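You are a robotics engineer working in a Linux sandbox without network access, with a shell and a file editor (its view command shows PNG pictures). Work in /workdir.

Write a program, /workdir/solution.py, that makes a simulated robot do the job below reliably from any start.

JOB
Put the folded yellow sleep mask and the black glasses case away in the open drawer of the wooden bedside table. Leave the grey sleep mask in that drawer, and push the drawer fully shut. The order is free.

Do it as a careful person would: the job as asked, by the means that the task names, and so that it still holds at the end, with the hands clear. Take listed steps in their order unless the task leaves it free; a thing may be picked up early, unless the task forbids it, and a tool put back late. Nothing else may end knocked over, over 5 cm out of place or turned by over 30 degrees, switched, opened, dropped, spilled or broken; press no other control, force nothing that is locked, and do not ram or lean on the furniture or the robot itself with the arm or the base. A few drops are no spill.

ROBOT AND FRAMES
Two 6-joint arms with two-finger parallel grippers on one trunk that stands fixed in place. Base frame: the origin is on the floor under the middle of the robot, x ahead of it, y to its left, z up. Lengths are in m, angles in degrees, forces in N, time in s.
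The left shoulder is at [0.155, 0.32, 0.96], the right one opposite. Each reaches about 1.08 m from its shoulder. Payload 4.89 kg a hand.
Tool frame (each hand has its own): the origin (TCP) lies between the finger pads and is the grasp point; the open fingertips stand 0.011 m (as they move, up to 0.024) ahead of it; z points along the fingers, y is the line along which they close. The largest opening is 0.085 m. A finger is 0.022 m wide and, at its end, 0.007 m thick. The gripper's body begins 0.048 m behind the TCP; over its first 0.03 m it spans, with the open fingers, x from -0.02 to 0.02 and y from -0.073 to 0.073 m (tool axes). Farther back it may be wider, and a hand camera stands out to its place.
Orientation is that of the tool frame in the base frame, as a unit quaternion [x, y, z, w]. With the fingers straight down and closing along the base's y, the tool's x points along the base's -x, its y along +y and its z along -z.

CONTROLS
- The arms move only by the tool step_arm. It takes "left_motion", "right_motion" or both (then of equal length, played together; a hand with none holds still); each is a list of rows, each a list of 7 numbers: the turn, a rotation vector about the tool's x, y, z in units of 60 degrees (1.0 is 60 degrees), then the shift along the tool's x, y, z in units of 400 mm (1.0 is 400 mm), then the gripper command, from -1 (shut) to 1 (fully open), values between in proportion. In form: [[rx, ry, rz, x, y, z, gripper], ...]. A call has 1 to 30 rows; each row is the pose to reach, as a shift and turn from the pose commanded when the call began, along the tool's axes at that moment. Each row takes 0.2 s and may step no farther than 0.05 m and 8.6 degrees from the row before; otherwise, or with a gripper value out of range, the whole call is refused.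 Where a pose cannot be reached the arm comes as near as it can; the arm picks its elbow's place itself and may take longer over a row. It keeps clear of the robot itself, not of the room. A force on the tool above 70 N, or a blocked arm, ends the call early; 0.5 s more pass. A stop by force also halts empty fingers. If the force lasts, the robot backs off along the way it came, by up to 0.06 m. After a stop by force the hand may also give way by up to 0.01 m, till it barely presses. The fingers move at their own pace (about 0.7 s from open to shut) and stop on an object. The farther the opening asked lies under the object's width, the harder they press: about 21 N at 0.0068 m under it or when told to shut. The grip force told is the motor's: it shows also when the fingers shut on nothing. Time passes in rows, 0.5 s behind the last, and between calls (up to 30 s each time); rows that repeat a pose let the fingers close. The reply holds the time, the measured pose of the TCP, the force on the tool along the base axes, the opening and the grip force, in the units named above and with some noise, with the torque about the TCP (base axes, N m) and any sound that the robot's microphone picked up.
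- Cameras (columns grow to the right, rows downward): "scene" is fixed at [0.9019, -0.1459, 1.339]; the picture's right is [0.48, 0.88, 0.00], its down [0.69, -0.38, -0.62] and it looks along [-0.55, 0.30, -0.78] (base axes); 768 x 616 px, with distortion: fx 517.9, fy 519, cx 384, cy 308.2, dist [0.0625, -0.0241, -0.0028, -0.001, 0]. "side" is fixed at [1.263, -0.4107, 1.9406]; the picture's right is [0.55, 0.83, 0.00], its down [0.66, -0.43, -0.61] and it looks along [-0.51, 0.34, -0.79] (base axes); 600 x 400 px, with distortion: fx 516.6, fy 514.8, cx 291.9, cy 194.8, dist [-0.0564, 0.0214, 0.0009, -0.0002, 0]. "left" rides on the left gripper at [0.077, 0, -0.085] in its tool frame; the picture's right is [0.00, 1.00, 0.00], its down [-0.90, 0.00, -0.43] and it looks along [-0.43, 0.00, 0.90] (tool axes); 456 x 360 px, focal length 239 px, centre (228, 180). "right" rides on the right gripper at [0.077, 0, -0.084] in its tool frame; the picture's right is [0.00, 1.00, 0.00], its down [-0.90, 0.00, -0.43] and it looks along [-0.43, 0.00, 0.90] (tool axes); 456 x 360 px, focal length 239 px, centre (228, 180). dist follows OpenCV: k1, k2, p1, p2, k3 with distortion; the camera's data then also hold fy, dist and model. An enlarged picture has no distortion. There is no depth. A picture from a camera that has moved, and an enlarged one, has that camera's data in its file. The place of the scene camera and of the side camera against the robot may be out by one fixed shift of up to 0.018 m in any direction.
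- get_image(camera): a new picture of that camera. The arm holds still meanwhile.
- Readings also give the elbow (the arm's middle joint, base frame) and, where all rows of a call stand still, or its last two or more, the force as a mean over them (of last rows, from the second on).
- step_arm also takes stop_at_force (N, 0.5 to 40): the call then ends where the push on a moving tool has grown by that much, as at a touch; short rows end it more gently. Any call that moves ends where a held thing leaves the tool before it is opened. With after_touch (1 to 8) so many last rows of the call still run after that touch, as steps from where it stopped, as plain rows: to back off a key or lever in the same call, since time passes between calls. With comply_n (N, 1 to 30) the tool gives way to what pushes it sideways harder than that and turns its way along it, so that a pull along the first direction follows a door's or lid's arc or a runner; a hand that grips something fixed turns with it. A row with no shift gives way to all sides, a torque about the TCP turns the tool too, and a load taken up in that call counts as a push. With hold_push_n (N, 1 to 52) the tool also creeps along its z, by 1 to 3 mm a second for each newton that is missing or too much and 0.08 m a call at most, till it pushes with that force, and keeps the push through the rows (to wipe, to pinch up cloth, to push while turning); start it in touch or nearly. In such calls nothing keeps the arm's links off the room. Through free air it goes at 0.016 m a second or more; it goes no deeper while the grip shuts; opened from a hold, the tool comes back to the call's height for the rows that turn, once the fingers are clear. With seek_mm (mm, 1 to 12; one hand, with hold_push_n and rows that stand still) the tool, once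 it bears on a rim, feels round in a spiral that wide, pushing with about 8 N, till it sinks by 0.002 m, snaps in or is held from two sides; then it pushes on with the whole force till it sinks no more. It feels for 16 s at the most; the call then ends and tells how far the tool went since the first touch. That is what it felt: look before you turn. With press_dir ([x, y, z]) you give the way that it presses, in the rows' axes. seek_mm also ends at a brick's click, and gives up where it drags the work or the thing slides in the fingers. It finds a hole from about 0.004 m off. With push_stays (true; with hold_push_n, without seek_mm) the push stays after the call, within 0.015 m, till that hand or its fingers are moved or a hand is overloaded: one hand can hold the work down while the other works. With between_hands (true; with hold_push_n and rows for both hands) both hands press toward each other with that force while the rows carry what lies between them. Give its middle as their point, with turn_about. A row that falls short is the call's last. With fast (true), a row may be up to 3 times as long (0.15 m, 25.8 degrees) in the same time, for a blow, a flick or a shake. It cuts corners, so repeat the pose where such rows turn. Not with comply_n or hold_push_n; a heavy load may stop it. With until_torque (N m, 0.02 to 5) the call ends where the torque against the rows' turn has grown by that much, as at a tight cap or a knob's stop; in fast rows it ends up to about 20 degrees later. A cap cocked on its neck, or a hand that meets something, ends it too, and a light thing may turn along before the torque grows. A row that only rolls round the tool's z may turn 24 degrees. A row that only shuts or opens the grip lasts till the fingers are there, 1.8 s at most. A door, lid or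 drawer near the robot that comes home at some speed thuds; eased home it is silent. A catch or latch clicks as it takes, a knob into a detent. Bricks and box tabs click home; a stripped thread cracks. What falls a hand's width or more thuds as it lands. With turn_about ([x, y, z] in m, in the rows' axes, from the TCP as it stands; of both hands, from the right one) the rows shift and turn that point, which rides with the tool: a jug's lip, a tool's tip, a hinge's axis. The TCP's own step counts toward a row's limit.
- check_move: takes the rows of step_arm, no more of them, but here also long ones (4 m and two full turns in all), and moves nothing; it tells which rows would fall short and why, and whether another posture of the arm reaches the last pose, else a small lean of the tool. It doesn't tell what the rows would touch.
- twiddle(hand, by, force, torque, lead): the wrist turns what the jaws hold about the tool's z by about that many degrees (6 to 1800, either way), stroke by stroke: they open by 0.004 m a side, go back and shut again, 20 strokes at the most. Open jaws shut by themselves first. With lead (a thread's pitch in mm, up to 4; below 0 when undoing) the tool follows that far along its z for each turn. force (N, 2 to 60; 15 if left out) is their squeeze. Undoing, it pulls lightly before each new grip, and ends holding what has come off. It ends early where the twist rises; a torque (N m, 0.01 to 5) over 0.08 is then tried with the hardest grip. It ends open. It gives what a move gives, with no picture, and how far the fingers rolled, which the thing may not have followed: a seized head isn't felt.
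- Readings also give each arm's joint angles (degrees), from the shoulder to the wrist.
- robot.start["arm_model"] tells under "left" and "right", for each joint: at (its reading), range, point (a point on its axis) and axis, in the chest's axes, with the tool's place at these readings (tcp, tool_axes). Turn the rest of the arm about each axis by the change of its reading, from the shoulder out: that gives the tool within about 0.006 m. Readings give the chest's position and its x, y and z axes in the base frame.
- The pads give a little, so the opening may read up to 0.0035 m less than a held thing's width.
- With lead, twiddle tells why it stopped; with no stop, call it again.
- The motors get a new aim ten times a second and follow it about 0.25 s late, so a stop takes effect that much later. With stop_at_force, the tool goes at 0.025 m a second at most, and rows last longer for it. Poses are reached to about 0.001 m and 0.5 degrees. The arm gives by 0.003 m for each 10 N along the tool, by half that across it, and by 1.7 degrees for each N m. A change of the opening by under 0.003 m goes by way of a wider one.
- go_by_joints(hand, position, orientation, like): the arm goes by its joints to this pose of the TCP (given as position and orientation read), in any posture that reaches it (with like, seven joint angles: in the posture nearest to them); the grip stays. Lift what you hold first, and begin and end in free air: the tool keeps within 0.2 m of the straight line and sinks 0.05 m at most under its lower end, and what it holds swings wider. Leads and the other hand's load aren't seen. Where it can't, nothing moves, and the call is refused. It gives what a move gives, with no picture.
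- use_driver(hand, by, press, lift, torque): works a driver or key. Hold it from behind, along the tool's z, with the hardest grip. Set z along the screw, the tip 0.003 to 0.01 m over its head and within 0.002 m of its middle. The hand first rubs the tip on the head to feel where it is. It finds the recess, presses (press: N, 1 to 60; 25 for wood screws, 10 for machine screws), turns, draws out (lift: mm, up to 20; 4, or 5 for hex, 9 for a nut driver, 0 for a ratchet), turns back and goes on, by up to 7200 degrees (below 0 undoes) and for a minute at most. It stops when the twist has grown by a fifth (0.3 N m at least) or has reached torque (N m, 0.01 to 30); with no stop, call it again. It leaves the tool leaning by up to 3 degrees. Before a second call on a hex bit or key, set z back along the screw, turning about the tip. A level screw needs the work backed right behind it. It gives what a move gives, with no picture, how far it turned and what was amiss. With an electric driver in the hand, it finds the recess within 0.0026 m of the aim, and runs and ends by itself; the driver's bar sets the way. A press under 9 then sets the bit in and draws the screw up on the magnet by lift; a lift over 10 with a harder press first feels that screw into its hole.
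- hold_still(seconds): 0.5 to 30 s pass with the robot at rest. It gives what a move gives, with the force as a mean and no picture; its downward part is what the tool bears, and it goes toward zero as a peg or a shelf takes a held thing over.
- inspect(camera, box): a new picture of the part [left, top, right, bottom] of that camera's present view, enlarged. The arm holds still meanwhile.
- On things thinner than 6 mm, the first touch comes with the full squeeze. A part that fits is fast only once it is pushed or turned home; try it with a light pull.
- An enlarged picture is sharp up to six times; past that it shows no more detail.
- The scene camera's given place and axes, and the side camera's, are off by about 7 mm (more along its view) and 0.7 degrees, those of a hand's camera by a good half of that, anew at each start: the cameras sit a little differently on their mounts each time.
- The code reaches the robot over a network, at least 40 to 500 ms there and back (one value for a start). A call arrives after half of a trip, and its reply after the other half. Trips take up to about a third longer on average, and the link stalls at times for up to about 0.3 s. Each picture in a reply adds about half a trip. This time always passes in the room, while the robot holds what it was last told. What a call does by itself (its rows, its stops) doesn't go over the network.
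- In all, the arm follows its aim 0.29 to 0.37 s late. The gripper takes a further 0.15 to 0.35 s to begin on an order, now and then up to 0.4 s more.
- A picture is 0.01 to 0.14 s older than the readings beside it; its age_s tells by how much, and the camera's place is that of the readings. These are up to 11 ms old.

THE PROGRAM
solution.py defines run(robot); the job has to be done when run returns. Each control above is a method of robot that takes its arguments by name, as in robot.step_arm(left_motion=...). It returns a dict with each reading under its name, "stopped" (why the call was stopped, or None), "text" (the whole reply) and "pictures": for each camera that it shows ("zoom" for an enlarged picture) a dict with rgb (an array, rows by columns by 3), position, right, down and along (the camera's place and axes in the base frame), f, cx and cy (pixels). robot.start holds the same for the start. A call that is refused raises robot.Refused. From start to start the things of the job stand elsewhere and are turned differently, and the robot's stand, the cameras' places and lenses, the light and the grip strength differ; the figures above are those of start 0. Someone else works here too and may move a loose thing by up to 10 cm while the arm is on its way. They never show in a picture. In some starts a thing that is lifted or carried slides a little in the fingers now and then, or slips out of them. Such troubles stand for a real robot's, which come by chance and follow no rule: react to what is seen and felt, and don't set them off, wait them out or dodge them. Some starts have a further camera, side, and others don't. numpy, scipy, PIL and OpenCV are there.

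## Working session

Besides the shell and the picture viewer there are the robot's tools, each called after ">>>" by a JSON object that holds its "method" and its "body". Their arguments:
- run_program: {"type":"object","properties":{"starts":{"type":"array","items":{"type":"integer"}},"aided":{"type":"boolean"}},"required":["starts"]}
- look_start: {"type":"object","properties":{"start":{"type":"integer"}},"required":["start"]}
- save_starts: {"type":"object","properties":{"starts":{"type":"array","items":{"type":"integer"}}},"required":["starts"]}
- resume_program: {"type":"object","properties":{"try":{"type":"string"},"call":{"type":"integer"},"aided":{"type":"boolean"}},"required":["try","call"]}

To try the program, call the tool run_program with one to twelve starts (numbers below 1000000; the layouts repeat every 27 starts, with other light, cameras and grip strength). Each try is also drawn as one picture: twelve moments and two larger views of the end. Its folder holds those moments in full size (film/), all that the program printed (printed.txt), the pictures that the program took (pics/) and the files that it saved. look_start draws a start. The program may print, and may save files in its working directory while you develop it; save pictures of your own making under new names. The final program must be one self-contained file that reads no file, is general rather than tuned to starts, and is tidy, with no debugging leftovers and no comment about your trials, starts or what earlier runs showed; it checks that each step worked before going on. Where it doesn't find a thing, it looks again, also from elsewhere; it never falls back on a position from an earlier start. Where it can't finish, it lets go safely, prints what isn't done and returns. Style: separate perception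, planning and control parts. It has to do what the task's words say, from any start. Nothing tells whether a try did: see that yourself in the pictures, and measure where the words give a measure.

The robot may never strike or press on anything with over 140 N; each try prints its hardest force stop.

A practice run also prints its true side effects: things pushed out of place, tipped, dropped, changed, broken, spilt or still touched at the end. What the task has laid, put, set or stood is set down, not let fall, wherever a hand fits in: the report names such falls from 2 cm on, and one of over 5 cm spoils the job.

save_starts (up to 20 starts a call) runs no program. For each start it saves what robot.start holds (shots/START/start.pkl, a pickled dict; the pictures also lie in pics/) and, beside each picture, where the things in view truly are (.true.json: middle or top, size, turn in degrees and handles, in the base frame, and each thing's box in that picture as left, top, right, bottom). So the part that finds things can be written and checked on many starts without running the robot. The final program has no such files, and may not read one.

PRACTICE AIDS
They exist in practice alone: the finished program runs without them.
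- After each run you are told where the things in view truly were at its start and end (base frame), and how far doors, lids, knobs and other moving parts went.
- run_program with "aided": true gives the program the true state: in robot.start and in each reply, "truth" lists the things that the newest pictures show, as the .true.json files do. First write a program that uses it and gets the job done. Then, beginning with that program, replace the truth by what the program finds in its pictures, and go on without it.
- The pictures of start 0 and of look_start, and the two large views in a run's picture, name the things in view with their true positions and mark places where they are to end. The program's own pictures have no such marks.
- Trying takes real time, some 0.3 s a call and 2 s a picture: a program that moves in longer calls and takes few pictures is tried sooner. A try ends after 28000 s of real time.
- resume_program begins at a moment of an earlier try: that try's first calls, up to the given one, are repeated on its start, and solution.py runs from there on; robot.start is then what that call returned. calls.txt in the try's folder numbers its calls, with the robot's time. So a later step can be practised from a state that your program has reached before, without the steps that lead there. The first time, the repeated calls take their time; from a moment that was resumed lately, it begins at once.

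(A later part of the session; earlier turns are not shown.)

```bash
cd /workdir; ls; ls runs | tail -5; wc -l parts/*; cat dev/build.sh; cat parts/0_models.py
```

```text
__pycache__
dev
parts
parts_v1
parts_v2
parts_v3
parts_v4
pics
runs
shots
solution.py
start0
040_start37
040_start38
040_start39
040_start40
040_start41
  200 parts/0_models.py
  475 parts/1_perception.py
  306 parts/2_planning.py
  443 parts/3_control.py
 1424 total
#!/bin/bash
cd /workdir; cat parts/[0-9]_*.py > solution.py; [ "$1" = final ] || cat dev/hooks.py >> solution.py; python3 -m py_compile solution.py && wc -l solution.py
"""Put the yellow sleep mask and the glasses case into the bedside drawer and push it shut.

Lengths are in metres, angles in degrees.  The table frame (u, v, z) has its origin on the floor
under the middle of the top's front edge; u points into the table and v to its left.  The pose of
a hand is (x, y, z, yaw, cant, lean) in the base frame, see tool_axes().  A box is (low corner,
high corner) written as six numbers.
"""
from collections import namedtuple
from itertools import product

import cv2
import numpy as np
from scipy.optimize import least_squares, minimize
from scipy.spatial.transform import Rotation

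# ======================================================================================
# Shapes of the furniture, the things and the robot
# ======================================================================================

TOP_Z, TOP_DEPTH, TOP_HALF = 0.4725, 0.380, 0.241
POST_U, POST_V, POST_Z, POST_RADIUS = 0.009, 0.229, 0.4926, 0.028           # its front posts' caps
PANEL_U, PANEL_THICK, PANEL_HALF, PANEL_Z = 0.0115, 0.016, 0.200, 0.413     # the drawer's front
SIDE_INNER, SIDE_OUTER, SIDE_Z = 0.172, 0.183, 0.405                        # its side walls
DRAWER_Z, DRAWER_DEPTH = 0.307, 0.315                                       # its floor
BED_Z, BED_EDGE = 0.490, -0.29

LOW_ROOM = np.array([[-0.02, -0.265, 0, 0.40, 0.265, 0.50],                 # table
                     [-2.0, -2.0, 0, 0.42, BED_EDGE, BED_Z]])               # bed
TALL_ROOM = np.array([[0.415, -2.0, 0, 1.0, 2.0, 2.5],                      # wall
                      [0.385, 0.27, 0.5, 1.0, 0.45, 0.72],                  # wall socket
                      [0.30, -2.0, 0, 1.0, -0.28, 1.2],                     # headboard
                      [-0.6, 0.82, 0, 1.0, 2.0, 1.2]])                      # desk
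TRUNK = np.array([[-0.15, -0.56, 0.73, 0.16, 0.56, 0.81],                   # in the base frame
                  [-0.09, -0.09, 0, 0.09, 0.09, 0.75],
                  [-0.15, -0.04, 0, 0.04, 0.04, 1.6]])

HANDS = ("left", "right")
ARM_BASE = {"left": np.array([0.06, 0.42, 0.96]), "right": np.array([0.06, -0.42, 0.96])}
ARM_SIDE = {"left": -1, "right": 1}
UPPER_ARM, FOREARM, WRIST_ASIDE, WRIST_LINK, WRIST_TO_TCP = 0.425, 0.392, 0.134, 0.100, 0.242
FULL_OPEN = 0.085
CAMERA_SEAT = np.array([0.077, 0, -0.085])                                  # in the tool frame
CAMERA_AXES = np.array([[0, 1, 0], [-0.9, 0, -0.43], [-0.43, 0, 0.9]]).T

Thing = namedtuple("Thing", "name outline footprint height")
# Where a thing lies: z is the height of its support, and the middle of its width is `aside` to the
# left of its origin.
Spot = namedtuple("Spot", "u v z yaw aside", defaults=[0.0])


def rounded_rectangle(length, width, radius):
    angles = np.radians(np.arange(7.5, 360, 15))
    around = np.c_[np.cos(angles), np.sin(angles)]
    return np.sign(around) * [length / 2 - radius, width / 2 - radius] + radius * around


# A folded mask is measured from the point on its strap where it is pinched, x toward its tip.
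MASK_OUTLINE = np.array([[-0.035, -0.042], [-0.035, 0.042], [-0.015, 0.048], [0.010, 0.050],
                         [0.035, 0.040], [0.055, 0.025], [0.071, 0.0], [0.055, -0.025],
                         [0.035, -0.040], [0.010, -0.048], [-0.015, -0.047]])
STRAP_WIDTH = 0.014
CASE_WIDTH = 0.064
CASE_OUTLINE = rounded_rectangle(0.159, CASE_WIDTH, 0.027)
# A stiff wrist loop stands out from one side of the case; its footprint allows for either side.
CASE_LOOP = np.array([[x, 0.0415 - 3.6 * x * x] for x in np.linspace(-0.03, 0.03, 15)])
CASE_FOOTPRINT = np.vstack([CASE_OUTLINE, CASE_LOOP, -CASE_LOOP])
CASE = Thing("glasses case", CASE_OUTLINE, CASE_FOOTPRINT, 0.040)
YELLOW_MASK = Thing("yellow sleep mask", MASK_OUTLINE, MASK_OUTLINE, 0.018)
GREY_MASK = Thing("grey sleep mask", MASK_OUTLINE, MASK_OUTLINE, 0.018)


def turn(yaw):
    """Rotation about the vertical."""
    c, s = np.cos(np.radians(yaw)), np.sin(np.radians(yaw))
    return np.array([[c, -s, 0], [s, c, 0], [0, 0, 1]])


def wrap(angle, period=360):
    return (angle + period / 2) % period - period / 2


def tool_axes(angles):
    """Axes (columns) of a hand for the angles (yaw, cant, lean).

    It points down with its camera side toward the heading `yaw`; `cant` tips the fingers to the
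    left of that heading and `lean` tips them away from the camera side.
    """
    return Rotation.from_euler("ZXY", angles, degrees=True).as_matrix() * [1, -1, -1]


def tool_angles(axes):
    return Rotation.from_matrix(axes * [1, -1, -1]).as_euler("ZXY", degrees=True)


def fingertip(opening):
    """How far the fingertips stand ahead of the TCP."""
    return np.sqrt(0.0575 ** 2 - (opening / 2 - 0.0055) ** 2) - 0.033


def finger_boxes(opening):
    """Fingers and knuckles in the tool frame."""
    tip, y = fingertip(opening), opening / 2
    knuckle = np.interp(opening, [0, 0.03, 0.068, FULL_OPEN], [0.064, 0.067, 0.070, 0.076])
    one = np.array([[-0.011, y, tip - 0.04, 0.011, y + 0.012, tip],
                    [-0.019, y, -0.06, 0.019, y + 0.018, tip - 0.036],
                    [-0.015, 0.03, -0.095, 0.015, knuckle, tip - 0.04]])
    return np.vstack([one, one * [1, -1, 1, 1, -1, 1]])


def box_points(boxes, levels=2):
    """Points on the four edges of each box that run along z."""
    return np.array([list(product(b[0::3], b[1::3], np.linspace(b[2], b[5], levels)))
                     for b in np.asarray(boxes)])


def hand_points(opening):
    """Points on the outside of a hand, in the tool frame."""
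    body = [[-0.039, -0.039, -0.2, 0.039, 0.039, -0.10],
            [-0.056, -0.018, -0.122, -0.035, 0.018, -0.083],
            [0.066, -0.013, -0.116, 0.100, 0.013, -0.083]]
    return box_points(np.vstack([finger_boxes(opening), body]), 6).reshape(-1, 3)


class Table:
    """The bedside table's place in the base frame and how far its drawer stands open."""

    def __init__(self, x, y, yaw, slide):
        self.x, self.y, self.yaw, self.slide = x, y, yaw, slide
        self.front = PANEL_U + PANEL_THICK - slide      # u of the inside of the drawer's front

    def with_slide(self, slide):
        return Table(self.x, self.y, self.yaw, slide)

    def to_base(self, points):
        return np.asarray(points, float) @ turn(self.yaw).T + [self.x, self.y, 0]

    def from_base(self, points):
        return (np.asarray(points, float) - [self.x, self.y, 0]) @ turn(self.yaw)

    def pose(self, u, v, z, yaw, cant=0.0, lean=0.0):
        """The hand pose(s) in the base frame for values given in the table frame."""
        pose = np.stack(np.broadcast_arrays(u, v, z, yaw + self.yaw, cant, lean), -1).astype(float)
        pose[..., :3] = self.to_base(pose[..., :3])
        return pose

    def boxes(self):
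        """The solid parts, in the table frame."""
        back = self.front + DRAWER_DEPTH
        parts = [[0, -TOP_HALF, 0.454, TOP_DEPTH, TOP_HALF, TOP_Z],
                 [0.012, -0.22, 0.42, TOP_DEPTH, 0.22, 0.454],
                 [self.front - PANEL_THICK, -PANEL_HALF, 0.29, self.front, PANEL_HALF, PANEL_Z],
                 [self.front, SIDE_INNER, 0.3, back, SIDE_OUTER, SIDE_Z],
                 [self.front, -SIDE_OUTER, 0.3, back, -SIDE_INNER, SIDE_Z]]
        parts += [[u - POST_RADIUS, v - POST_RADIUS, 0, u + POST_RADIUS, v + POST_RADIUS, POST_Z]
                  for u, v in product((POST_U, TOP_DEPTH - POST_U), (-POST_V, POST_V))]
        return np.array(parts)


Posture = namedtuple("Posture", "centres radii roll heading slack")
HAND_SPHERES = np.array([[0, 0, -0.175, 0.044], [0, 0, -0.125, 0.044],     # centre and radius
                         [0.083, 0, -0.099, 0.022], [-0.04, 0, -0.1, 0.025],
                         [0, 0.05, -0.06, 0.03], [0, -0.05, -0.06, 0.03],
                         [0, 0.045, -0.01, 0.018], [0, -0.045, -0.01, 0.018]])


def arm_posture(hand, poses):
    """The elbow-up posture for each pose.

    Returns the centres and radii of spheres that cover the arm (the hand's come last), the roll
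    of the last joint, and the slack that is left to the limits of reach and joints.
    """
    poses = np.atleast_2d(poses)
    tcp, axes = poses[:, :3], tool_axes(poses[:, 3:])
    along, base, side, up = axes[..., 2], ARM_BASE[hand], ARM_SIDE[hand], np.array([0, 0, 1.0])
    wrist = tcp - WRIST_TO_TCP * along
    out = wrist - base
    radius = np.maximum(np.hypot(out[:, 0], out[:, 1]), WRIST_ASIDE)
    heading = np.arctan2(out[:, 1], out[:, 0]) - side * np.arcsin(WRIST_ASIDE / radius)
    radial = np.c_[np.cos(heading), np.sin(heading), 0 * heading]
    link = np.cross(along, np.cross(up, radial))
    link /= np.linalg.norm(link, axis=1, keepdims=True)
    aside = side * np.cross(up, radial)
    end = wrist - WRIST_LINK * link - WRIST_ASIDE * aside       # of the forearm
    span = np.linalg.norm(end - base, axis=1)
    cosine = (UPPER_ARM ** 2 + span ** 2 - FOREARM ** 2) / (2 * UPPER_ARM * span)
    outward = ((end - base) * radial).sum(1)
    lift = np.arctan2(outward, end[:, 2] - base[2]) - np.arccos(np.clip(cosine, -1, 1))
    elbow = base + UPPER_ARM * (np.sin(lift)[:, None] * radial + np.cos(lift)[:, None] * up)
    roll = np.degrees(np.arctan2((link * axes[..., 1]).sum(1), -(link * axes[..., 0]).sum(1)))
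    slack = np.min([UPPER_ARM + FOREARM - 0.004 - span, outward - 0.14,
                    (170 - abs(roll)) * 0.002, (106 - np.degrees(lift)) * 0.002], axis=0)
    limbs = [(base + 0.138 * aside, elbow + 0.138 * aside, 0.06, 7), (elbow, end, 0.05, 8),
             (end - 0.02 * aside, end + WRIST_ASIDE * aside, 0.043, 4),
             (wrist - 0.115 * link, wrist, 0.043, 3),
             (wrist - 0.015 * along, wrist + 0.02 * along, 0.042, 2)]
    centres = [a + (b - a) * t for a, b, _, n in limbs for t in np.linspace(0, 1, n)]
    centres += [tcp + axes @ sphere[:3] for sphere in HAND_SPHERES]
    radii = [r for _, _, r, n in limbs for _ in range(n)] + list(HAND_SPHERES[:, 3])
    return Posture(np.stack(centres, 1), np.array(radii), roll, np.degrees(heading), slack)
```

```bash
cd /workdir; cat parts/1_perception.py
```

```text
# ======================================================================================
# Perception
# ======================================================================================

class Camera:
    """A pinhole camera with OpenCV's lens distortion."""

    def __init__(self, picture, correction=np.zeros(6)):
        """`correction` is a shift and a rotation vector in the camera's own axes."""
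        axes = np.stack([picture["right"], picture["down"], picture["along"]], 1)
        self.origin = np.asarray(picture["position"]) + axes @ correction[:3]
        self.axes = axes @ Rotation.from_rotvec(correction[3:]).as_matrix()
        self.focal = np.array([picture["f"], picture.get("fy", picture["f"])])
        self.centre = np.array([picture["cx"], picture["cy"]])
        self.lens = picture.get("dist")

    def depth(self, points):
        return (points - self.origin) @ self.axes[:, 2]

    def project(self, points):
        local = (points - self.origin) @ self.axes
        flat = local[..., :2] / np.maximum(local[..., 2:], 1e-3)
        if self.lens is not None:
            k1, k2, p1, p2, k3 = self.lens
            x, y = flat[..., 0], flat[..., 1]
            r2 = np.minimum(x * x + y * y, 1.5)
            radial = 1 + r2 * (k1 + r2 * (k2 + r2 * k3))
            flat = np.stack([x * radial + 2 * p1 * x * y + p2 * (r2 + 2 * x * x),
                             y * radial + 2 * p2 * x * y + p1 * (r2 + 2 * y * y)], -1)
        return np.clip(flat * self.focal + self.centre, -1e4, 1e4)


HandState = namedtuple("HandState", "position axes pose opening")


def sample(image, pixels):
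    """The image's values at the pixels; zero outside of it."""
    grid = (pixels - 0.5).astype(np.float32).reshape(-1, pixels.shape[-2], 2)
    values = cv2.remap(image, grid, None, cv2.INTER_LINEAR)
    return values.reshape(pixels.shape[:-1] + image.shape[2:])


def fill_hull(image, pixels, value):
    hull = cv2.convexHull(np.round((pixels - 0.5) * 16).astype(np.int32))
    cv2.fillConvexPoly(image, hull, value, shift=4)


class View:
    """A picture, its camera, and the part of it that the robot does not cover."""

    def __init__(self, name, picture, hands, correction=np.zeros(6)):
        self.hand = hands.get(name)
        if self.hand:       # placed by the hand's own reading, so that camera and fingers agree
            picture = dict(picture, position=self.hand.position + self.hand.axes @ CAMERA_SEAT)
        self.picture, self.camera = picture, Camera(picture, correction)
        self.rgb = cv2.GaussianBlur(picture["rgb"].astype(np.float32), (0, 0), 0.7)
        self.log_rgb = np.log(self.rgb + 12)
        self.free = np.zeros(self.rgb.shape[:2], np.float32)
        self.free[3:-3, 3:-3] = 1
        for hand, state in hands.items():
            if hand == name:
                self._cover_fingers(state)
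            else:
                self._cover_arm(arm_posture(hand, state.pose))

    def _cover_fingers(self, state):
        self.free[-20:] = 0
        for corners in box_points(finger_boxes(state.opening)):
            fill_hull(self.free, self.camera.project(corners @ state.axes.T + state.position), 0)

    def _cover_arm(self, posture):
        centres = posture.centres[0]
        for pixel, depth, radius in zip(self.camera.project(centres), self.camera.depth(centres),
                                        posture.radii):
            if depth > radius:
                size = int((radius + 0.015) * self.camera.focal[0] / depth)
                cv2.circle(self.free, (int(pixel[0]), int(pixel[1])), size, 0, -1)

    def shows(self, table, points):
        """Which points of the table frame are in sight."""
        eye = table.from_base(self.camera.origin)
        seen = sample(self.free, self.camera.project(table.to_base(points))) > 0.99
        rays = np.where(abs(points - eye) < 1e-9, 1e-9, points - eye)
        for box in table.boxes():
            near, far = (box[:3] + 0.001 - eye) / rays, (box[3:] - 0.001 - eye) / rays
            enter, leave = np.minimum(near, far).max(-1), np.maximum(near, far).min(-1)
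            seen &= (enter > leave) | (enter > 1) | (leave < 0)
        return seen


def ramp(value, middle, half_width):
    """A soft yes (+1) or no (-1) to `value` > `middle`."""
    return np.clip((value - middle) / half_width, -1, 1)


def warmth(rgb):
    """High for wood, near zero for anything black or grey."""
    return (rgb[..., 0] - rgb[..., 2]) / (rgb[..., 0] + rgb[..., 2] + 10)


def redness(rgb):
    return 1 - (rgb[..., 1] + 3) / (rgb[..., 0] + 3)


def best_match(layers, paint, yaws, radius, cell, allowed=True):
    """Slide and turn a pattern over maps; returns (score, row, column, yaw) of the best fit.

    `paint(x, y)` gives one weight image for each layer from coordinates in the pattern's frame.
    """
    steps = np.arange(-round(radius / cell), round(radius / cell) + 1) * cell
    rows, columns = np.meshgrid(steps, steps, indexing="ij")
    best = (-np.inf, 0, 0, 0)
    for yaw in yaws:
        c, s = np.cos(np.radians(yaw)), np.sin(np.radians(yaw))
        kernels = paint(c * rows + s * columns, c * columns - s * rows)
        score = sum(cv2.filter2D(np.float32(layer), -1, np.float32(kernel),
                                 borderType=cv2.BORDER_CONSTANT)
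                    for layer, kernel in zip(layers, kernels))
        score = np.where(allowed, score, -np.inf)
        best = max(best, (score.max(), *np.unravel_index(score.argmax(), score.shape), yaw))
    return best


def unit(weights):
    return weights / weights.sum()


# ---- The table -----------------------------------------------------------------------

def find_table(views):
    """Rough place of the table: a wooden top with a drawer's outline standing out in front."""
    cell, slide, middle = 0.01, 0.2, 0.1
    xs, ys = np.arange(0, 1.4, cell), np.arange(-1.2, 1.2, cell)
    layers = np.zeros((5, len(xs), len(ys)))
    for view, (layer, z) in product(views, ((1, TOP_Z), (3, PANEL_Z))):
        pixels = view.camera.project(np.stack(np.meshgrid(xs, ys, [z], indexing="ij"), -1)[:, :, 0])
        rgb, free = sample(cv2.blur(view.rgb, (3, 3)), pixels), sample(view.free, pixels)
        seen = cv2.erode(free, np.ones((3, 3))) > 0.99
        wood = np.minimum(ramp(warmth(rgb), 0.42, 0.1), ramp(-redness(rgb), -0.42, 0.04))
        glow = np.log(np.maximum(rgb[..., 0] - rgb[..., 2], 0) + 15)
        slope = np.array(np.gradient(glow)) * seen
        trust = 1.0 if view.hand else 0.4
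        layers[layer:layer + 2] += trust * slope / (np.hypot(*slope) + 0.1)
        if z == TOP_Z:
            layers[0] += trust * wood * seen

    def paint(x, y):
        u = x + middle
        top = (u > 0) & (u < TOP_DEPTH) & (abs(y) < TOP_HALF)
        drawer = (u > PANEL_U - slide) & (u < 0.1) & (abs(y) < 0.19)
        kernels = [0.3 * unit(top)]
        for shape, part, weight in ((top, 1, 1.0), (drawer, u < -0.02, 0.5)):
            slope = np.array(np.gradient(cv2.GaussianBlur(np.float32(shape), (0, 0), 0.8))) * part
            kernels += list(weight * slope / np.hypot(*slope).sum())
        return kernels

    score, row, column, yaw = best_match(layers, paint, range(-120, 121, 3), 0.4, cell)
    x, y, _ = [xs[row], ys[column], 0] - middle * turn(yaw)[:, 0]
    return Table(x, y, yaw, slide), score


def edge_samples(segments, spacing):
    """Points along the segments, each paired with a point a little farther on: (n, 2, 3)."""
    pairs = []
    for a, b in np.array(segments, float):
        length = np.linalg.norm(b - a)
        points = np.linspace(a, b, 2 * max(1, round(length / spacing)) + 1)[1::2]
        pairs.append(np.stack([points, points + 0.001 * (b - a) / length], 1))
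    return np.vstack(pairs)


def mirrored(segments):
    """The segments and their mirror images, which keep the same side on their left."""
    return list(segments) + [np.multiply([b, a], [1, -1, 1]) for a, b in segments]


# Seen from above, the table's edges have the brighter wood on their left.
CROSS_EDGES = edge_samples(mirrored([
    [(0, 0.2, TOP_Z), (0, 0.005, TOP_Z)],
    [(TOP_DEPTH, 0.005, TOP_Z), (TOP_DEPTH, 0.19, TOP_Z)]]), 0.008)
POST_RIM = [POST_RADIUS * turn(angle)[:, 0] + [POST_U, POST_V, POST_Z] for angle in range(10, 171, 10)]
SIDE_EDGES = edge_samples(mirrored([
    [(0.33, TOP_HALF, TOP_Z), (0.05, TOP_HALF, TOP_Z)],
    [(-0.025, SIDE_OUTER, SIDE_Z), (-0.16, SIDE_OUTER, SIDE_Z)],
    *zip(POST_RIM[:-1], POST_RIM[1:])]), 0.008)
OUTER_RIM = edge_samples(mirrored([[(PANEL_U, 0.19, PANEL_Z), (PANEL_U, 0.025, PANEL_Z)]]), 0.012)
INNER_RIM = edge_samples(mirrored([
    [(PANEL_U + PANEL_THICK, 0.005, PANEL_Z), (PANEL_U + PANEL_THICK, 0.165, PANEL_Z)]]), 0.012)
PANEL_EDGES = np.vstack([OUTER_RIM, INNER_RIM])
PAD_EDGES = edge_samples(mirrored([
    [(0.0105, 0.0440, 0.009), (0.0105, 0.0480, 0.009)],
    [(0.0105, 0.0495, 0.006), (0.0105, 0.0495, 0.001)],
    [(0.006, 0.0425, 0.011), (-0.006, 0.0425, 0.011)],
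    [(-0.0103, 0.0425, 0.002), (-0.0103, 0.0425, -0.022)]]), 0.001)


def edge_pixels(camera, pairs):
    """Pixels of edge samples and the picture's unit normals toward the edges' left."""
    pixels = camera.project(pairs)
    step = pixels[..., 1, :] - pixels[..., 0, :]
    step /= np.linalg.norm(step, axis=-1, keepdims=True) + 1e-9
    return pixels[..., 0, :], step[..., ::-1] * [1, -1]


def edge_strength(view, pixels, normals, one_sided):
    """The step in colour across edges; if `one_sided`, only a step up toward the left counts."""
    step = sample(view.log_rgb, pixels + normals) - sample(view.log_rgb, pixels - normals)
    return step[..., 1] if one_sided else np.linalg.norm(step, axis=-1) / 1.7


def best_shift(view, camera, table, pairs, shifts):
    """(support, shift) for the shift in the table frame that best lays the samples on edges."""
    pixels, normals = edge_pixels(camera, table.to_base(pairs + shifts[:, None, None]))
    support = np.tanh(edge_strength(view, pixels, normals, True) / 0.3) * sample(view.free, pixels)
    return support.sum(-1).max(), shifts[support.sum(-1).argmax()]


def snap_to_edges(view, camera, pairs, one_sided):
    """Where the picture's edges run near the samples: (which have one, pixels, normals)."""
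    pixels, normals = edge_pixels(camera, pairs)
    offsets = np.arange(-3, 3.01, 0.125)
    strength = edge_strength(view, pixels + offsets[:, None, None] * normals, normals, one_sided)
    found = (strength.max(0) > 0.08) & (abs(offsets[strength.argmax(0)]) < 3)
    peak = np.maximum(strength - 0.7 * strength.max(0), 0) + 1e-9
    return found, pixels + (offsets @ peak / peak.sum(0))[:, None] * normals, normals


def camera_seat(view):
    """The shift of a hand's camera at which the open finger pads appear where they are."""
    camera, pads = Camera(view.picture), PAD_EDGES @ view.hand.axes.T + view.hand.position
    normals, options = edge_pixels(camera, pads)[1], []
    across = np.array(list(product(np.arange(-0.012, 0.012, 0.0006), repeat=2)))
    for along in np.arange(-0.018, 0.018, 0.0015):
        shifts = np.c_[across, np.full(len(across), along)]
        pixels = camera.project(pads[:, 0] - (shifts @ camera.axes.T)[:, None])
        support = np.tanh(edge_strength(view, pixels, normals, False) / 0.3).sum(1)
        options.append((support.max(), *shifts[support.argmax()]))
    return max(options)[1:]


def align_table(view, camera, rough):
    """Turn and shift the rough table until its edges lie on those of the picture."""
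    inward, leftward = (np.outer(np.arange(-reach, reach, 0.001), way)
                        for reach, way in ((0.07, [1, 0, 0]), (0.13, [0, 1, 0])))
    options = []
    for yaw in rough.yaw + np.arange(-8, 8.1, 0.5):
        table = Table(rough.x, rough.y, yaw, 0)
        _, ahead = best_shift(view, camera, table, CROSS_EDGES, inward)
        on_sides, aside = best_shift(view, camera, table, SIDE_EDGES + ahead, leftward)
        across, ahead = best_shift(view, camera, table, CROSS_EDGES + aside, inward)
        options.append((on_sides + across, *table.to_base(ahead + aside)[:2], yaw))
    _, x, y, yaw = max(options)
    outward = np.outer(np.arange(0.03, 0.28, 0.001), [-1, 0, 0])
    return Table(x, y, yaw, -best_shift(view, camera, Table(x, y, yaw, 0), PANEL_EDGES, outward)[1][0])


def measure_table(view, rough):
    """Fit the table, its drawer and the hand camera's seat to the edges in a view from above.

    The open finger pads tie the camera to the hand.  Returns (table, camera correction), or None
    if the picture does not bear out the top's front, the drawer's front and both sides.
    """
    def model(values):
        table = Table(*values[:4])
        edges = np.vstack([CROSS_EDGES, SIDE_EDGES, PANEL_EDGES - [table.slide, 0, 0]])
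        return table, Camera(view.picture, values[4:]), edges

    def misses(values):
        table, camera, edges = model(values)
        pixels = camera.project(np.vstack([table.to_base(edges[:, 0]), pads[:, 0]]))
        return ((pixels - targets) * normals).sum(1)

    def residuals(values):
        softened = np.arcsinh(misses(values)[used] / 0.3) * 0.3
        return np.r_[softened / 2, values[4:] / [0.004, 0.004, 0.008, 0.005, 0.005, 0.005]]

    pads = PAD_EDGES @ view.hand.axes.T + view.hand.position
    correction = np.r_[camera_seat(view), 0, 0, 0]
    table = align_table(view, Camera(view.picture, correction), rough)
    values = np.r_[table.x, table.y, table.yaw, table.slide, correction]
    for _ in range(3):
        table, camera, edges = model(values)
        in_sight = view.shows(table, edges[:, 0])
        found, targets, normals = map(np.concatenate, zip(
            snap_to_edges(view, camera, table.to_base(edges), True),
            snap_to_edges(view, camera, pads, False)))
        used = found & np.r_[in_sight, np.ones(len(pads), bool)]
        values = least_squares(residuals, values, x_scale="jac").x
    agrees = (used & (abs(misses(values)) < 1.2))[:len(edges)]
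    parts = np.cumsum([len(CROSS_EDGES), *[len(SIDE_EDGES) // 2] * 2, len(OUTER_RIM)])
    for agreeing, seen in zip(np.split(agrees, parts), np.split(in_sight, parts)):
        if agreeing.sum() < max(6, 0.3 * seen.sum()):
            return None
    return Table(*values[:4]), values[4:]


# ---- The loose things ------------------------------------------------------------------

SURE = 0.5      # least score at which a thing counts as found
Area = namedtuple("Area", "u_low u_high v_low v_high z")       # where to look for a thing
TABLE_TOP = Area(0.0, TOP_DEPTH, -TOP_HALF, TOP_HALF, TOP_Z)
BED = Area(-0.75, 0.30, -0.80, BED_EDGE, BED_Z)


def drawer_floor(table):
    return Area(table.front, 0.03, -SIDE_INNER, SIDE_INNER, DRAWER_Z)


def around(spot, reach):
    return Area(spot.u - reach, spot.u + reach, spot.v - reach, spot.v + reach, spot.z)


def outside_by(outline, x, y):
    """How far points lie outside of a convex outline; negative inside."""
    sides = np.roll(outline, -1, 0) - outline
    normals = sides[:, ::-1] * [1, -1] / np.linalg.norm(sides, axis=1, keepdims=True)
    offsets = (normals * outline).sum(1)
    normals, offsets = normals * np.sign(offsets)[:, None], abs(offsets)
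    return (np.stack([x, y], -1) @ normals.T - offsets).max(-1)


def colour_cue(thing, rgb, seen, on_wood):
    """Per pixel, from -1 to 1: does it have the thing's colour?  Zero where it is not seen."""
    if thing is YELLOW_MASK:
        yellowness = (rgb[..., 1] - rgb[..., 2]) / (rgb[..., 1] + rgb[..., 2] + 10)
        reddest = np.median(redness(rgb[seen > 0])) - 0.08 if on_wood else 0.23
        return seen * np.minimum(ramp(yellowness, 0.13, 0.05), ramp(-redness(rgb), -reddest, 0.05))
    return seen * (ramp(-warmth(rgb), -0.33, 0.1) if on_wood else ramp(-rgb.max(-1), -55, 15))


def pattern(thing, x, y):
    """Weights for the colour cue and the darkness cue; a perfect match scores 1."""
    outside = outside_by(thing.outline, x, y)
    body, ring = np.clip(-outside / 0.003, 0, 1), np.clip(2 - abs(outside - 0.01) / 0.004, 0, 1)
    if thing is CASE:
        return [0.5 * unit(body) - 0.5 * unit(ring)]
    strap = np.clip((STRAP_WIDTH / 2 - abs(y)) / 0.003, 0, 1) * (outside < 0)
    cloth = body * np.clip((abs(y) - STRAP_WIDTH / 2) / 0.003, 0, 1)
    beside = cloth * (abs(y) < 1.5 * STRAP_WIDTH)
    return [0.35 * unit(cloth) - 0.35 * unit(ring), 0.15 * unit(strap) - 0.15 * unit(beside)]


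def find_thing(thing, view, table, area, known=()):
    """The best match for a thing lying in the area: (score up to 1, spot).

    The places of the `known` (thing, spot) pairs are left out.
    """
    cell, margin = (0.002 if area.u_high - area.u_low < 0.3 else 0.004), 0.1
    us = np.arange(area.u_low - margin, area.u_high + margin, cell)
    vs = np.arange(area.v_low - margin, area.v_high + margin, cell)
    z = area.z + (0.02 if thing is CASE else 0.014)
    points = np.stack(np.meshgrid(us, vs, [z], indexing="ij"), -1)[:, :, 0]
    seen = view.shows(table, points)
    if thing is CASE and area.z == BED_Z:
        seen &= points[..., 1] < BED_EDGE - 0.02
    for other, spot in known:
        local = (points - [spot.u, spot.v, 0]) @ turn(spot.yaw)
        seen &= outside_by(other.outline, local[..., 0], local[..., 1]) > 0
    if not seen.any():
        return 0.0, None
    rgb = sample(view.rgb, view.camera.project(table.to_base(points)))
    light = np.log(rgb.sum(-1) + 30)
    strap_size = round(2 * STRAP_WIDTH / cell)
    darkness = cv2.morphologyEx(light, cv2.MORPH_BLACKHAT, np.ones((strap_size, strap_size)))
    layers = [colour_cue(thing, rgb, seen, area.z != BED_Z), ramp(darkness, 0.35, 0.25) * seen]
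    allowed = np.zeros_like(seen)
    allowed[round(margin / cell):-round(margin / cell), round(margin / cell):-round(margin / cell)] = 1

    def match(yaws):
        return best_match(layers, lambda x, y: pattern(thing, x, y), yaws, margin, cell, allowed)

    yaw = match(range(0, 180 if thing is CASE else 360, 10))[3]
    score, row, column, yaw = match(range(yaw - 6, yaw + 7, 2))
    return score, Spot(us[row], vs[column], area.z, yaw)


def case_surface():
    """Points on the glasses case, about its middle."""
    rise = np.radians(np.linspace(-90, 90, 9))
    return np.vstack([np.c_[rounded_rectangle(0.159 - 2 * shrink, CASE_WIDTH - 2 * shrink,
                                              0.027 - shrink), np.full(24, z)]
                      for shrink, z in zip(0.018 * (1 - np.cos(rise)), 0.02 * np.sin(rise))])


CASE_SURFACE = case_surface()


def fit_case_outline(view, place, start, steps, screens=()):
    """Adjust values until the case, put by `place(values)`, covers the grey part of the view.

    `screens` are the corners of solids that may hide a part of it.  Returns the values and how
    well the outline agrees, from -1 to 1.
    """
    free = view.free.copy()
    for corners in screens:
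        fill_hull(free, view.camera.project(corners), 0)
    cue = colour_cue(CASE, view.rgb, free, True)

    def covered(values):
        image = np.zeros(cue.shape, np.uint8)
        fill_hull(image, view.camera.project(place(values)), 1)
        return image > 0

    simplex = np.vstack([start, start + np.diag(steps)])
    values = minimize(lambda values: -cue[covered(values)].sum(dtype=float), start,
                      method="Nelder-Mead",
                      options=dict(initial_simplex=simplex, xatol=1e-2, fatol=1, maxfev=250)).x
    inside = covered(values)
    ring = (cv2.dilate(np.uint8(inside), np.ones((21, 21))) > 0) & ~inside
    return values, (cue[inside].sum() / (free[inside].sum() + 1)
                    - cue[ring].sum() / (free[ring].sum() + 1)) / 2


def measure_case(view, table, spot):
    """The spot of the lying case, corrected for the slant at which a near camera sees it."""
    def place(values):
        u, v, yaw = values
        return table.to_base(CASE_SURFACE @ turn(yaw).T + [u, v, spot.z + CASE.height / 2])

    screens = table.to_base(box_points(table.boxes()[:3])) if spot.z == DRAWER_Z else ()
    (u, v, yaw), _ = fit_case_outline(view, place, np.array([spot.u, spot.v, spot.yaw]),
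                                      [0.004, 0.004, 3], screens)
    return Spot(u, v, spot.z, yaw)


def loop_side(view, table, spot):
    """+1 if the case's wrist loop is on its left, -1 if on its right, 0 if it does not show."""
    contrasts = []
    for side in (1, -1):
        lines = np.array([np.c_[side * (CASE_LOOP + [0, shift]), np.full(len(CASE_LOOP), 0.02)]
                          for shift in np.arange(-0.006, 0.0075, 0.001)])
        pixels = view.camera.project(table.to_base(lines @ turn(spot.yaw).T + spot[:3]))
        light = sample(view.log_rgb, pixels)[..., 0]
        dip = np.minimum(light[:-6], light[6:]) - light[3:-3]
        contrasts.append((dip * sample(view.free, pixels[3:-3])).mean(1).max())
    left, right = contrasts
    return np.sign(left - right) if abs(left - right) > 0.1 else 0


def measure_strap(view, table, spot):
    """The spot of a mask, set right onto the middle line of its strap in a near view."""
    xs, ys = np.arange(-0.025, 0.05, 0.003), np.arange(-0.02, 0.0201, 0.00025)
    grid = np.stack(np.meshgrid(xs, ys, [0.016], indexing="ij"), -1)[:, :, 0]
    pixels = view.camera.project(table.to_base(grid @ turn(spot.yaw).T + spot[:3]))
    light = np.log(sample(view.rgb, pixels)[..., 0] + 12)
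    rising = np.tanh((light[:, 4:] - light[:, :-4]) / 0.5) * sample(view.free, pixels[:, 2:-2])

    def support(offset, slope):
        edges = offset + slope * xs + [[-STRAP_WIDTH / 2], [STRAP_WIDTH / 2]]
        return sum(np.interp(high, ys[2:-2], row) - np.interp(low, ys[2:-2], row)
                   for low, high, row in zip(*edges, cv2.blur(rising, (7, 1))))

    offset, slope = max(product(np.arange(-0.006, 0.006, 0.00025), np.arange(-0.12, 0.121, 0.01)),
                        key=lambda line: support(*line))
    u, v, _ = spot[:3] + offset * turn(spot.yaw)[:, 1]
    return Spot(u, v, spot.z, spot.yaw + np.degrees(slope))


def drawer_contents(view, table):
    """What lies in the drawer, as {name: (thing, spot)}.

    The case and the grey mask are alike in colour, so the clearest match is taken out first.
    """
    contents, sought = {}, [CASE, YELLOW_MASK, GREY_MASK]
    while sought:
        matches = [find_thing(thing, view, table, drawer_floor(table), contents.values())
                   for thing in sought]
        best = np.argmax([score for score, _ in matches])
        thing, (score, spot) = sought.pop(best), matches[best]
        if score < SURE:
            break
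        contents[thing.name] = thing, measure_case(view, table, spot) if thing is CASE else spot
    return contents
```

```bash
cd /workdir; cat parts/2_planning.py
```

```text
# ======================================================================================
# Planning
# ======================================================================================

TRAVEL_Z = 0.58         # an empty hand passes over everything at this height
CARRY_Z = 0.545         # a held thing just clears the table's posts at this one
WIDE_OPEN = 0.262       # with the drawer this far out, all three things fit side by side
AJAR = 0.12             # with it less far out, there is no seeing into it
PUSH, PULL = 1, -1
CLEAR_VIEW = np.array([[-0.93, -0.73], [0.93, 0.15]])       # tangents of what the fingers leave free
DIRECTIONS = np.array([turn(angle)[:2, 0] for angle in range(0, 360, 10)])

# Height of the TCP over the support when a thing is taken and when it is set down, and the opening
# at which it is let go.
Handling = namedtuple("Handling", "take set_down release")
HANDLING = {CASE.name: Handling(0.0265, 0.0265, 0.080),
            YELLOW_MASK.name: Handling(0.0165, 0.032, 0.070)}
PINCH_OPENING = 0.016   # holds the mask without squeezing its strap out of place

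# How the hand takes a thing: turned by `flip` against it, tilted, and shifted `along` its length.
Grip = namedtuple("Grip", "flip cant lean along", defaults=[0, 0, 0])
# A thing in the hand: its outline about the TCP (x toward the camera side) and the height of the
# TCP over the support when it is set down.
Load = namedtuple("Load", "thing outline height")
Places = namedtuple("Places", "poses merits extents")


def raised(pose, by):
    return pose + [0, 0, by, 0, 0, 0]


def drawn_back(pose, by):
    """The pose moved back along the fingers."""
    return pose - by * np.r_[tool_axes(pose[3:])[:, 2], 0, 0, 0]


def at_height(pose, z):
    return raised(pose, z - pose[2])


def laid_out(outline, u, v, yaw):
    return outline @ turn(yaw)[:2, :2].T + [u, v]


def as_load(thing, flip):
    return Load(thing, laid_out(thing.footprint, 0, 0, flip), HANDLING[thing.name].set_down)


def extent(points):
    """How far the points reach in each of the DIRECTIONS."""
    return (points @ DIRECTIONS.T).max(-2)


def gap_between(extent_a, extent_b):
    return (-extent_a - np.roll(extent_b, len(DIRECTIONS) // 2, -1)).max(-1)


def spacing_merit(gap):
    """Things should lie flat, well clear of walls and of each other."""
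    return np.interp(gap, [-0.1, 0.01, 0.02, 0.035], [-0.5, -0.013, -0.003, 0])


def joined(places):
    poses, merits, extents = map(np.concatenate, zip(*places))
    return Places(poses, merits, np.float32(extents))


def shared_merits(places, later):
    """The merit of each place together with that of a well-matched place for a later thing.

    The later places that are tried are the best answers to a spread of the first ones, and then
    to the best of them.
    """
    if not len(later.poses):
        return places.merits
    best = np.full(len(places.poses), -np.inf)
    seeds = np.linspace(0, len(best) - 1, 40).astype(int)
    for _ in range(2):
        answers = {(later.merits + spacing_merit(gap_between(later.extents, one))).argmax()
                   for one in places.extents[seeds]}
        for i in answers:
            gaps = gap_between(places.extents, later.extents[i])
            best = np.maximum(best, places.merits + later.merits[i] + spacing_merit(gaps))
        seeds = np.argsort(-best)[:200:20]
    return best


def distance_to_boxes(points, boxes):
    beyond = np.maximum(boxes[:, :3] - points[..., None, :], points[..., None, :] - boxes[:, 3:])
    return (np.linalg.norm(np.maximum(beyond, 0), axis=-1) + np.minimum(beyond.max(-1), 0)).min(-1)


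def interpolate(hand, start, goals, step):
    """Poses along straight lines, turning the way that keeps the last joint within its range."""
    path = [start]
    for goal in goals:
        ends = arm_posture(hand, [path[-1], goal])
        swing = np.diff(ends.heading - ends.roll)[0]
        change = goal - path[-1]
        change[3] = swing + wrap(change[3] - swing)
        count = int(max(np.linalg.norm(change[:3]) / step, np.linalg.norm(change[3:]) / 7)) + 1
        path += list(path[-1] + np.outer(np.arange(1, count + 1) / count, change))
    return np.array(path[1:])


class Planner:
    """Chooses poses and paths, given the table, the hands' poses and what the drawer holds."""

    def __init__(self, table, poses, contents):
        self.table, self.poses, self.contents = table, poses, contents

    def leeway(self, hand, poses, mind_other_arm=True):
        """For each pose, the least of its margins to the arm's limits and to the surroundings."""
        arm = arm_posture(hand, poses)
        in_room, links = self.table.from_base(arm.centres), slice(-len(HAND_SPHERES))
        margins = [arm.slack,
                   (distance_to_boxes(in_room, TALL_ROOM) - arm.radii - 0.005).min(1),
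                   (distance_to_boxes(in_room, LOW_ROOM) - arm.radii - 0.005)[:, links].min(1),
                   (distance_to_boxes(arm.centres, TRUNK) - arm.radii - 0.02).min(1)]
        if mind_other_arm:
            other = HANDS[1 - HANDS.index(hand)]
            margins.append(self._apart(arm, arm_posture(other, self.poses[other])) - 0.04)
        return np.min(margins, axis=0)

    @staticmethod
    def _apart(postures, other):
        """Distance from each of the postures to the single posture of the other arm."""
        between = np.linalg.norm(postures.centres[:, :, None] - other.centres[0], axis=-1)
        return (between - postures.radii[:, None] - other.radii).min((1, 2))

    def effort(self, hand, poses):
        """A rough measure of the way from the hand's pose to each of the poses."""
        poses = np.atleast_2d(poses)
        roll = arm_posture(hand, poses).roll - arm_posture(hand, self.poses[hand]).roll
        return np.linalg.norm(poses[:, :3] - self.poses[hand][:3], axis=1) + abs(roll) / 300

    def route(self, hand, goal, lowest):
        """Waypoints to the goal that cross over at `lowest` or higher; None if there is no way."""
        start = self.poses[hand]
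        if np.hypot(*(goal - start)[:2]) < 0.015 and abs(wrap(goal - start)[3:]).max() < 12:
            return [goal]
        first, last = (at_height(pose, max(pose[2], lowest)) for pose in (start, goal))
        detours = [[], [np.r_[first[:3], last[3:]]], [np.r_[last[:3], first[3:]]]]
        middle = (first + last)[:2] / 2 - ARM_BASE[hand][:2]
        for radius, z in product((0.55, 0.45, 0.65), (max(first[2], last[2]), 0.85)):
            hub = np.r_[ARM_BASE[hand][:2] + radius * middle / np.linalg.norm(middle), z]
            detours.append([np.r_[hub, first[3], 0, 0], np.r_[hub, last[3], 0, 0]])
        needed = min(self.leeway(hand, [start, goal]).min() - 0.003, 0)
        for detour in detours:
            waypoints = [first, *detour, last, goal]
            if self.leeway(hand, interpolate(hand, start, waypoints, 0.03)).min() >= needed:
                return waypoints
        return None

    def _cheapest(self, hand, poses, costs):
        """Of the poses that the hand can get to with room to spare, the one that costs least."""
        leeway = self.leeway(hand, poses)
        costs = costs + 0.3 * self.effort(hand, poses) - 10 * np.minimum(leeway, 0.04)
        costs[leeway <= 0] = np.inf
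        return next((poses[i] for i in np.argsort(costs)[:40]
                     if leeway[i] > 0 and self.route(hand, poses[i], TRAVEL_Z)), None)

    def lookout(self, hand, eye, sights):
        """A pose that puts the camera near `eye`, with the sights in view as far as can be."""
        options = np.array(list(product((-0.04, 0), (-0.04, 0, 0.04), (0, 0.06),
                                        range(0, 360, 15), (-8, 0, 8), range(-32, 1, 8))))
        shifts, angles = options[:, :3], options[:, 3:]
        eyes, axes = eye + shifts, tool_axes(angles)
        local = (sights - eyes[:, None]) @ axes @ CAMERA_AXES
        tangents = local[..., :2] / local[..., 2:]
        to_border = (tangents - CLEAR_VIEW[0]).min((1, 2))
        to_fingers = (CLEAR_VIEW[1] - tangents).min((1, 2))
        costs = (np.linalg.norm(shifts, axis=1) + 0.005 * abs(angles[:, 1])
                 - 10 * np.minimum(to_border, 0.07) - 2 * np.minimum(to_fingers, 0))
        poses = self.table.pose(*(eyes - axes @ CAMERA_SEAT).T, *angles.T)
        return self._cheapest(hand, poses, costs)

    def rest(self, hand, eyes):
        """A pose out of the other arm's way and, as far as can be, out of the view from `eyes`."""
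        other = HANDS[1 - HANDS.index(hand)]
        work = [self.table.pose(u, v, z, 0)[:3] for u, v, z in (
            *product((-0.25, 0.05, 0.3), (-0.2, 0.2), (0.4, 0.7)), (-0.35, -0.45, 0.55))]
        busy = arm_posture(other, np.c_[work, np.zeros((len(work), 3))])
        poses = np.array([[*(ARM_BASE[hand] + radius * turn(heading)[:, 0])[:2], 0.88,
                           heading + 180, 0, 0]
                          for heading, radius in product(range(-80, 81, 10), (0.38, 0.48))])
        apart = [self._apart(busy, arm_posture(hand, pose)).min() for pose in poses]
        sights = np.linspace(eyes, self.table.to_base([-0.1, -0.1, TOP_Z]), 20).reshape(-1, 3)
        arm = arm_posture(hand, poses)
        aside = np.linalg.norm(arm.centres - sights[:, None, None], axis=-1) - arm.radii
        costs = -10 * np.minimum(apart, 0.15) - 2 * np.minimum(aside.min((0, 2)), 0.12)
        return self._cheapest(hand, poses, costs)

    def places(self, load):
        """All ways to lower the load straight into the drawer."""
        table, z = self.table, DRAWER_Z + load.height
        u, v = (grid.ravel() for grid in np.meshgrid(np.arange(table.front + 0.03, -0.03, 0.004),
                                                     np.arange(-0.13, 0.131, 0.005)))
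        shift = np.c_[u, v] @ DIRECTIONS.T
        others = [extent(laid_out(thing.footprint, spot.u, spot.v, spot.yaw))
                  for thing, spot in self.contents.values()]
        found = []
        for yaw in range(0, 360, 6):
            hand = hand_points(HANDLING[load.thing.name].release) @ tool_axes([yaw, 0, 0]).T
            thing = laid_out(load.outline, 0, 0, yaw)
            fingers, sunk, under_top = (np.vstack([thing, hand[hand[:, 2] < level - z, :2]])
                                        for level in (z, PANEL_Z + 0.005, TOP_Z + 0.005))
            room = np.min([u + sunk[:, 0].min() - table.front, -u - under_top[:, 0].max(),
                           SIDE_INNER + v + sunk[:, 1].min(), SIDE_INNER - v - sunk[:, 1].max()], 0)
            reach = shift + extent(fingers)
            gaps = np.array([room] + [gap_between(reach, other) for other in others])
            fits = gaps.min(0) > 0.003
            found.append((table.pose(u[fits], v[fits], z, yaw),
                          (spacing_merit(gaps).sum(0) + spacing_merit(room))[fits], reach[fits]))
        return joined(found)

    def best_place(self, hand, load):
        """(merit, pose) for setting the load down in the drawer; None if it can't be done."""
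        places = self.places(load)
        if not len(places.poses):
            return None
        other, merits = YELLOW_MASK if load.thing is CASE else CASE, places.merits
        if other.name not in self.contents:
            merits = shared_merits(places, joined(self.places(as_load(other, f)) for f in (0, 180)))
        roomiest = np.argsort(-merits)[:3000]
        poses, merits = places.poses[roomiest], merits[roomiest]
        leeway = np.minimum(self.leeway(hand, poses, False),
                            self.leeway(hand, raised(poses, CARRY_Z - poses[0, 2]), False))
        merits = np.where(leeway > 0.005, merits + 0.2 * np.minimum(leeway, 0.03), -np.inf)
        best = merits.argmax()
        return (merits[best], poses[best]) if np.isfinite(merits[best]) else None

    def grasp_pose(self, thing, spot, grip):
        height = HANDLING[thing.name].take
        if thing is CASE:
            hand = hand_points(CASE_WIDTH) @ tool_axes([0, grip.cant, grip.lean]).T
            height = max(height, 0.002 - hand[:, 2].min())
        tcp = spot[:3] + turn(spot.yaw) @ [grip.along, spot.aside, height]
        return self.table.pose(*tcp, spot.yaw + grip.flip, grip.cant, grip.lean)

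    def _grasp_leeway(self, hand, pose):
        return self.leeway(hand, [pose, drawn_back(pose, 0.09)], False).min()

    def grasp(self, thing, spot, hands):
        """(hand, grip) for taking the thing, upright if that can be; None if it is out of reach."""
        options = []
        for hand, flip in product(hands, (0, 180)):
            pose = self.grasp_pose(thing, spot, Grip(flip))
            leeway = self._grasp_leeway(hand, pose)
            place = leeway > 0.003 and self.best_place(hand, as_load(thing, flip))
            if place:
                worth = place[0] + 0.3 * min(leeway, 0.05) - 0.003 * self.effort(hand, pose)[0]
                options.append((worth, hand, Grip(flip)))
        return max(options)[1:] if options else self._tilted_grasp(thing, spot, hands)

    def _tilted_grasp(self, thing, spot, hands):
        tilts = [(0, lean, 0) for lean in (-24, -16, -8, 8, 16)]
        if thing is CASE:
            tilts = list(product((-20, -10, 0, 10, 20), (-30, -15, 0, 15), (-0.04, 0, 0.04)))
        options = []
        for hand, flip, tilt in product(hands, (0, 180), tilts):
            grip = Grip(flip, *tilt)
            leeway = self._grasp_leeway(hand, self.grasp_pose(thing, spot, grip))
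            awkwardness = abs(grip.cant) / 20 + abs(grip.lean) / 100 + abs(grip.along) * 10
            if leeway > 0 and any(tilt):
                options.append((100 * min(leeway, 0.012) - awkwardness, hand, grip))
        return max(options)[1:] if options else None

    def nearer_pose(self, hand, pose):
        """Where on the table's top to leave what is held at `pose`, to take it again upright."""
        u, v = np.array(list(product((0.09, 0.13), np.arange(-0.12, 0.121, 0.04)))).T
        poses = self.table.pose(u, v, pose[2], pose[3] - self.table.yaw)
        worth = (np.minimum(self.leeway(hand, poses, False), 0.04)
                 - 0.02 * np.linalg.norm((poses - pose)[:, :2], axis=1))
        return np.r_[poses[worth.argmax(), :3], pose[3:]]

    def front_pose(self, way, v, slide, short_by=0.0):
        """Shut fingers against the drawer's front, outside to PUSH and inside to PULL.

        The hand leans away from the robot's trunk at first and from the table's top at the end.
        """
        lean = np.interp(slide, [0, 0.18, WIDE_OPEN], [30, 0, -15])
        lead = (0.011 * np.cos(np.radians(lean))
                + max(0, way * fingertip(0) * np.sin(np.radians(lean))))
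        face = PANEL_U - slide + (PANEL_THICK if way == PULL else 0)
        return self.table.pose(face - way * (lead + short_by), v, PANEL_Z - 0.003, 180, 0, lean)

    def slide_at(self, way, pose):
        """How far the drawer stands out when fingers at this pose touch its front."""
        slides = np.linspace(WIDE_OPEN, -0.02, 30)
        us = [self.table.from_base(self.front_pose(way, 0, s)[:3])[0] for s in slides]
        return np.interp(self.table.from_base(pose[:3])[0], us, slides)

    def stroke(self, way, end):
        """(hand, v) for moving the drawer until it stands out by `end`; None if no hand can."""
        options = []
        for hand, v in product(HANDS, (-0.12, -0.06, 0.06, 0.12)):
            start = self.front_pose(way, v, self.table.slide, 0.02)
            poses = [at_height(start, TRAVEL_Z), start]
            poses += [self.front_pose(way, v, s) for s in np.linspace(self.table.slide, end, 8)]
            leeway = self.leeway(hand, poses, False).min()
            if leeway > 0:
                worth = min(leeway, 0.02) - 0.02 * abs(v) - 0.02 * self.effort(hand, start)[0]
                options.append((worth, hand, v))
        return max(options)[1:] if options else None
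```

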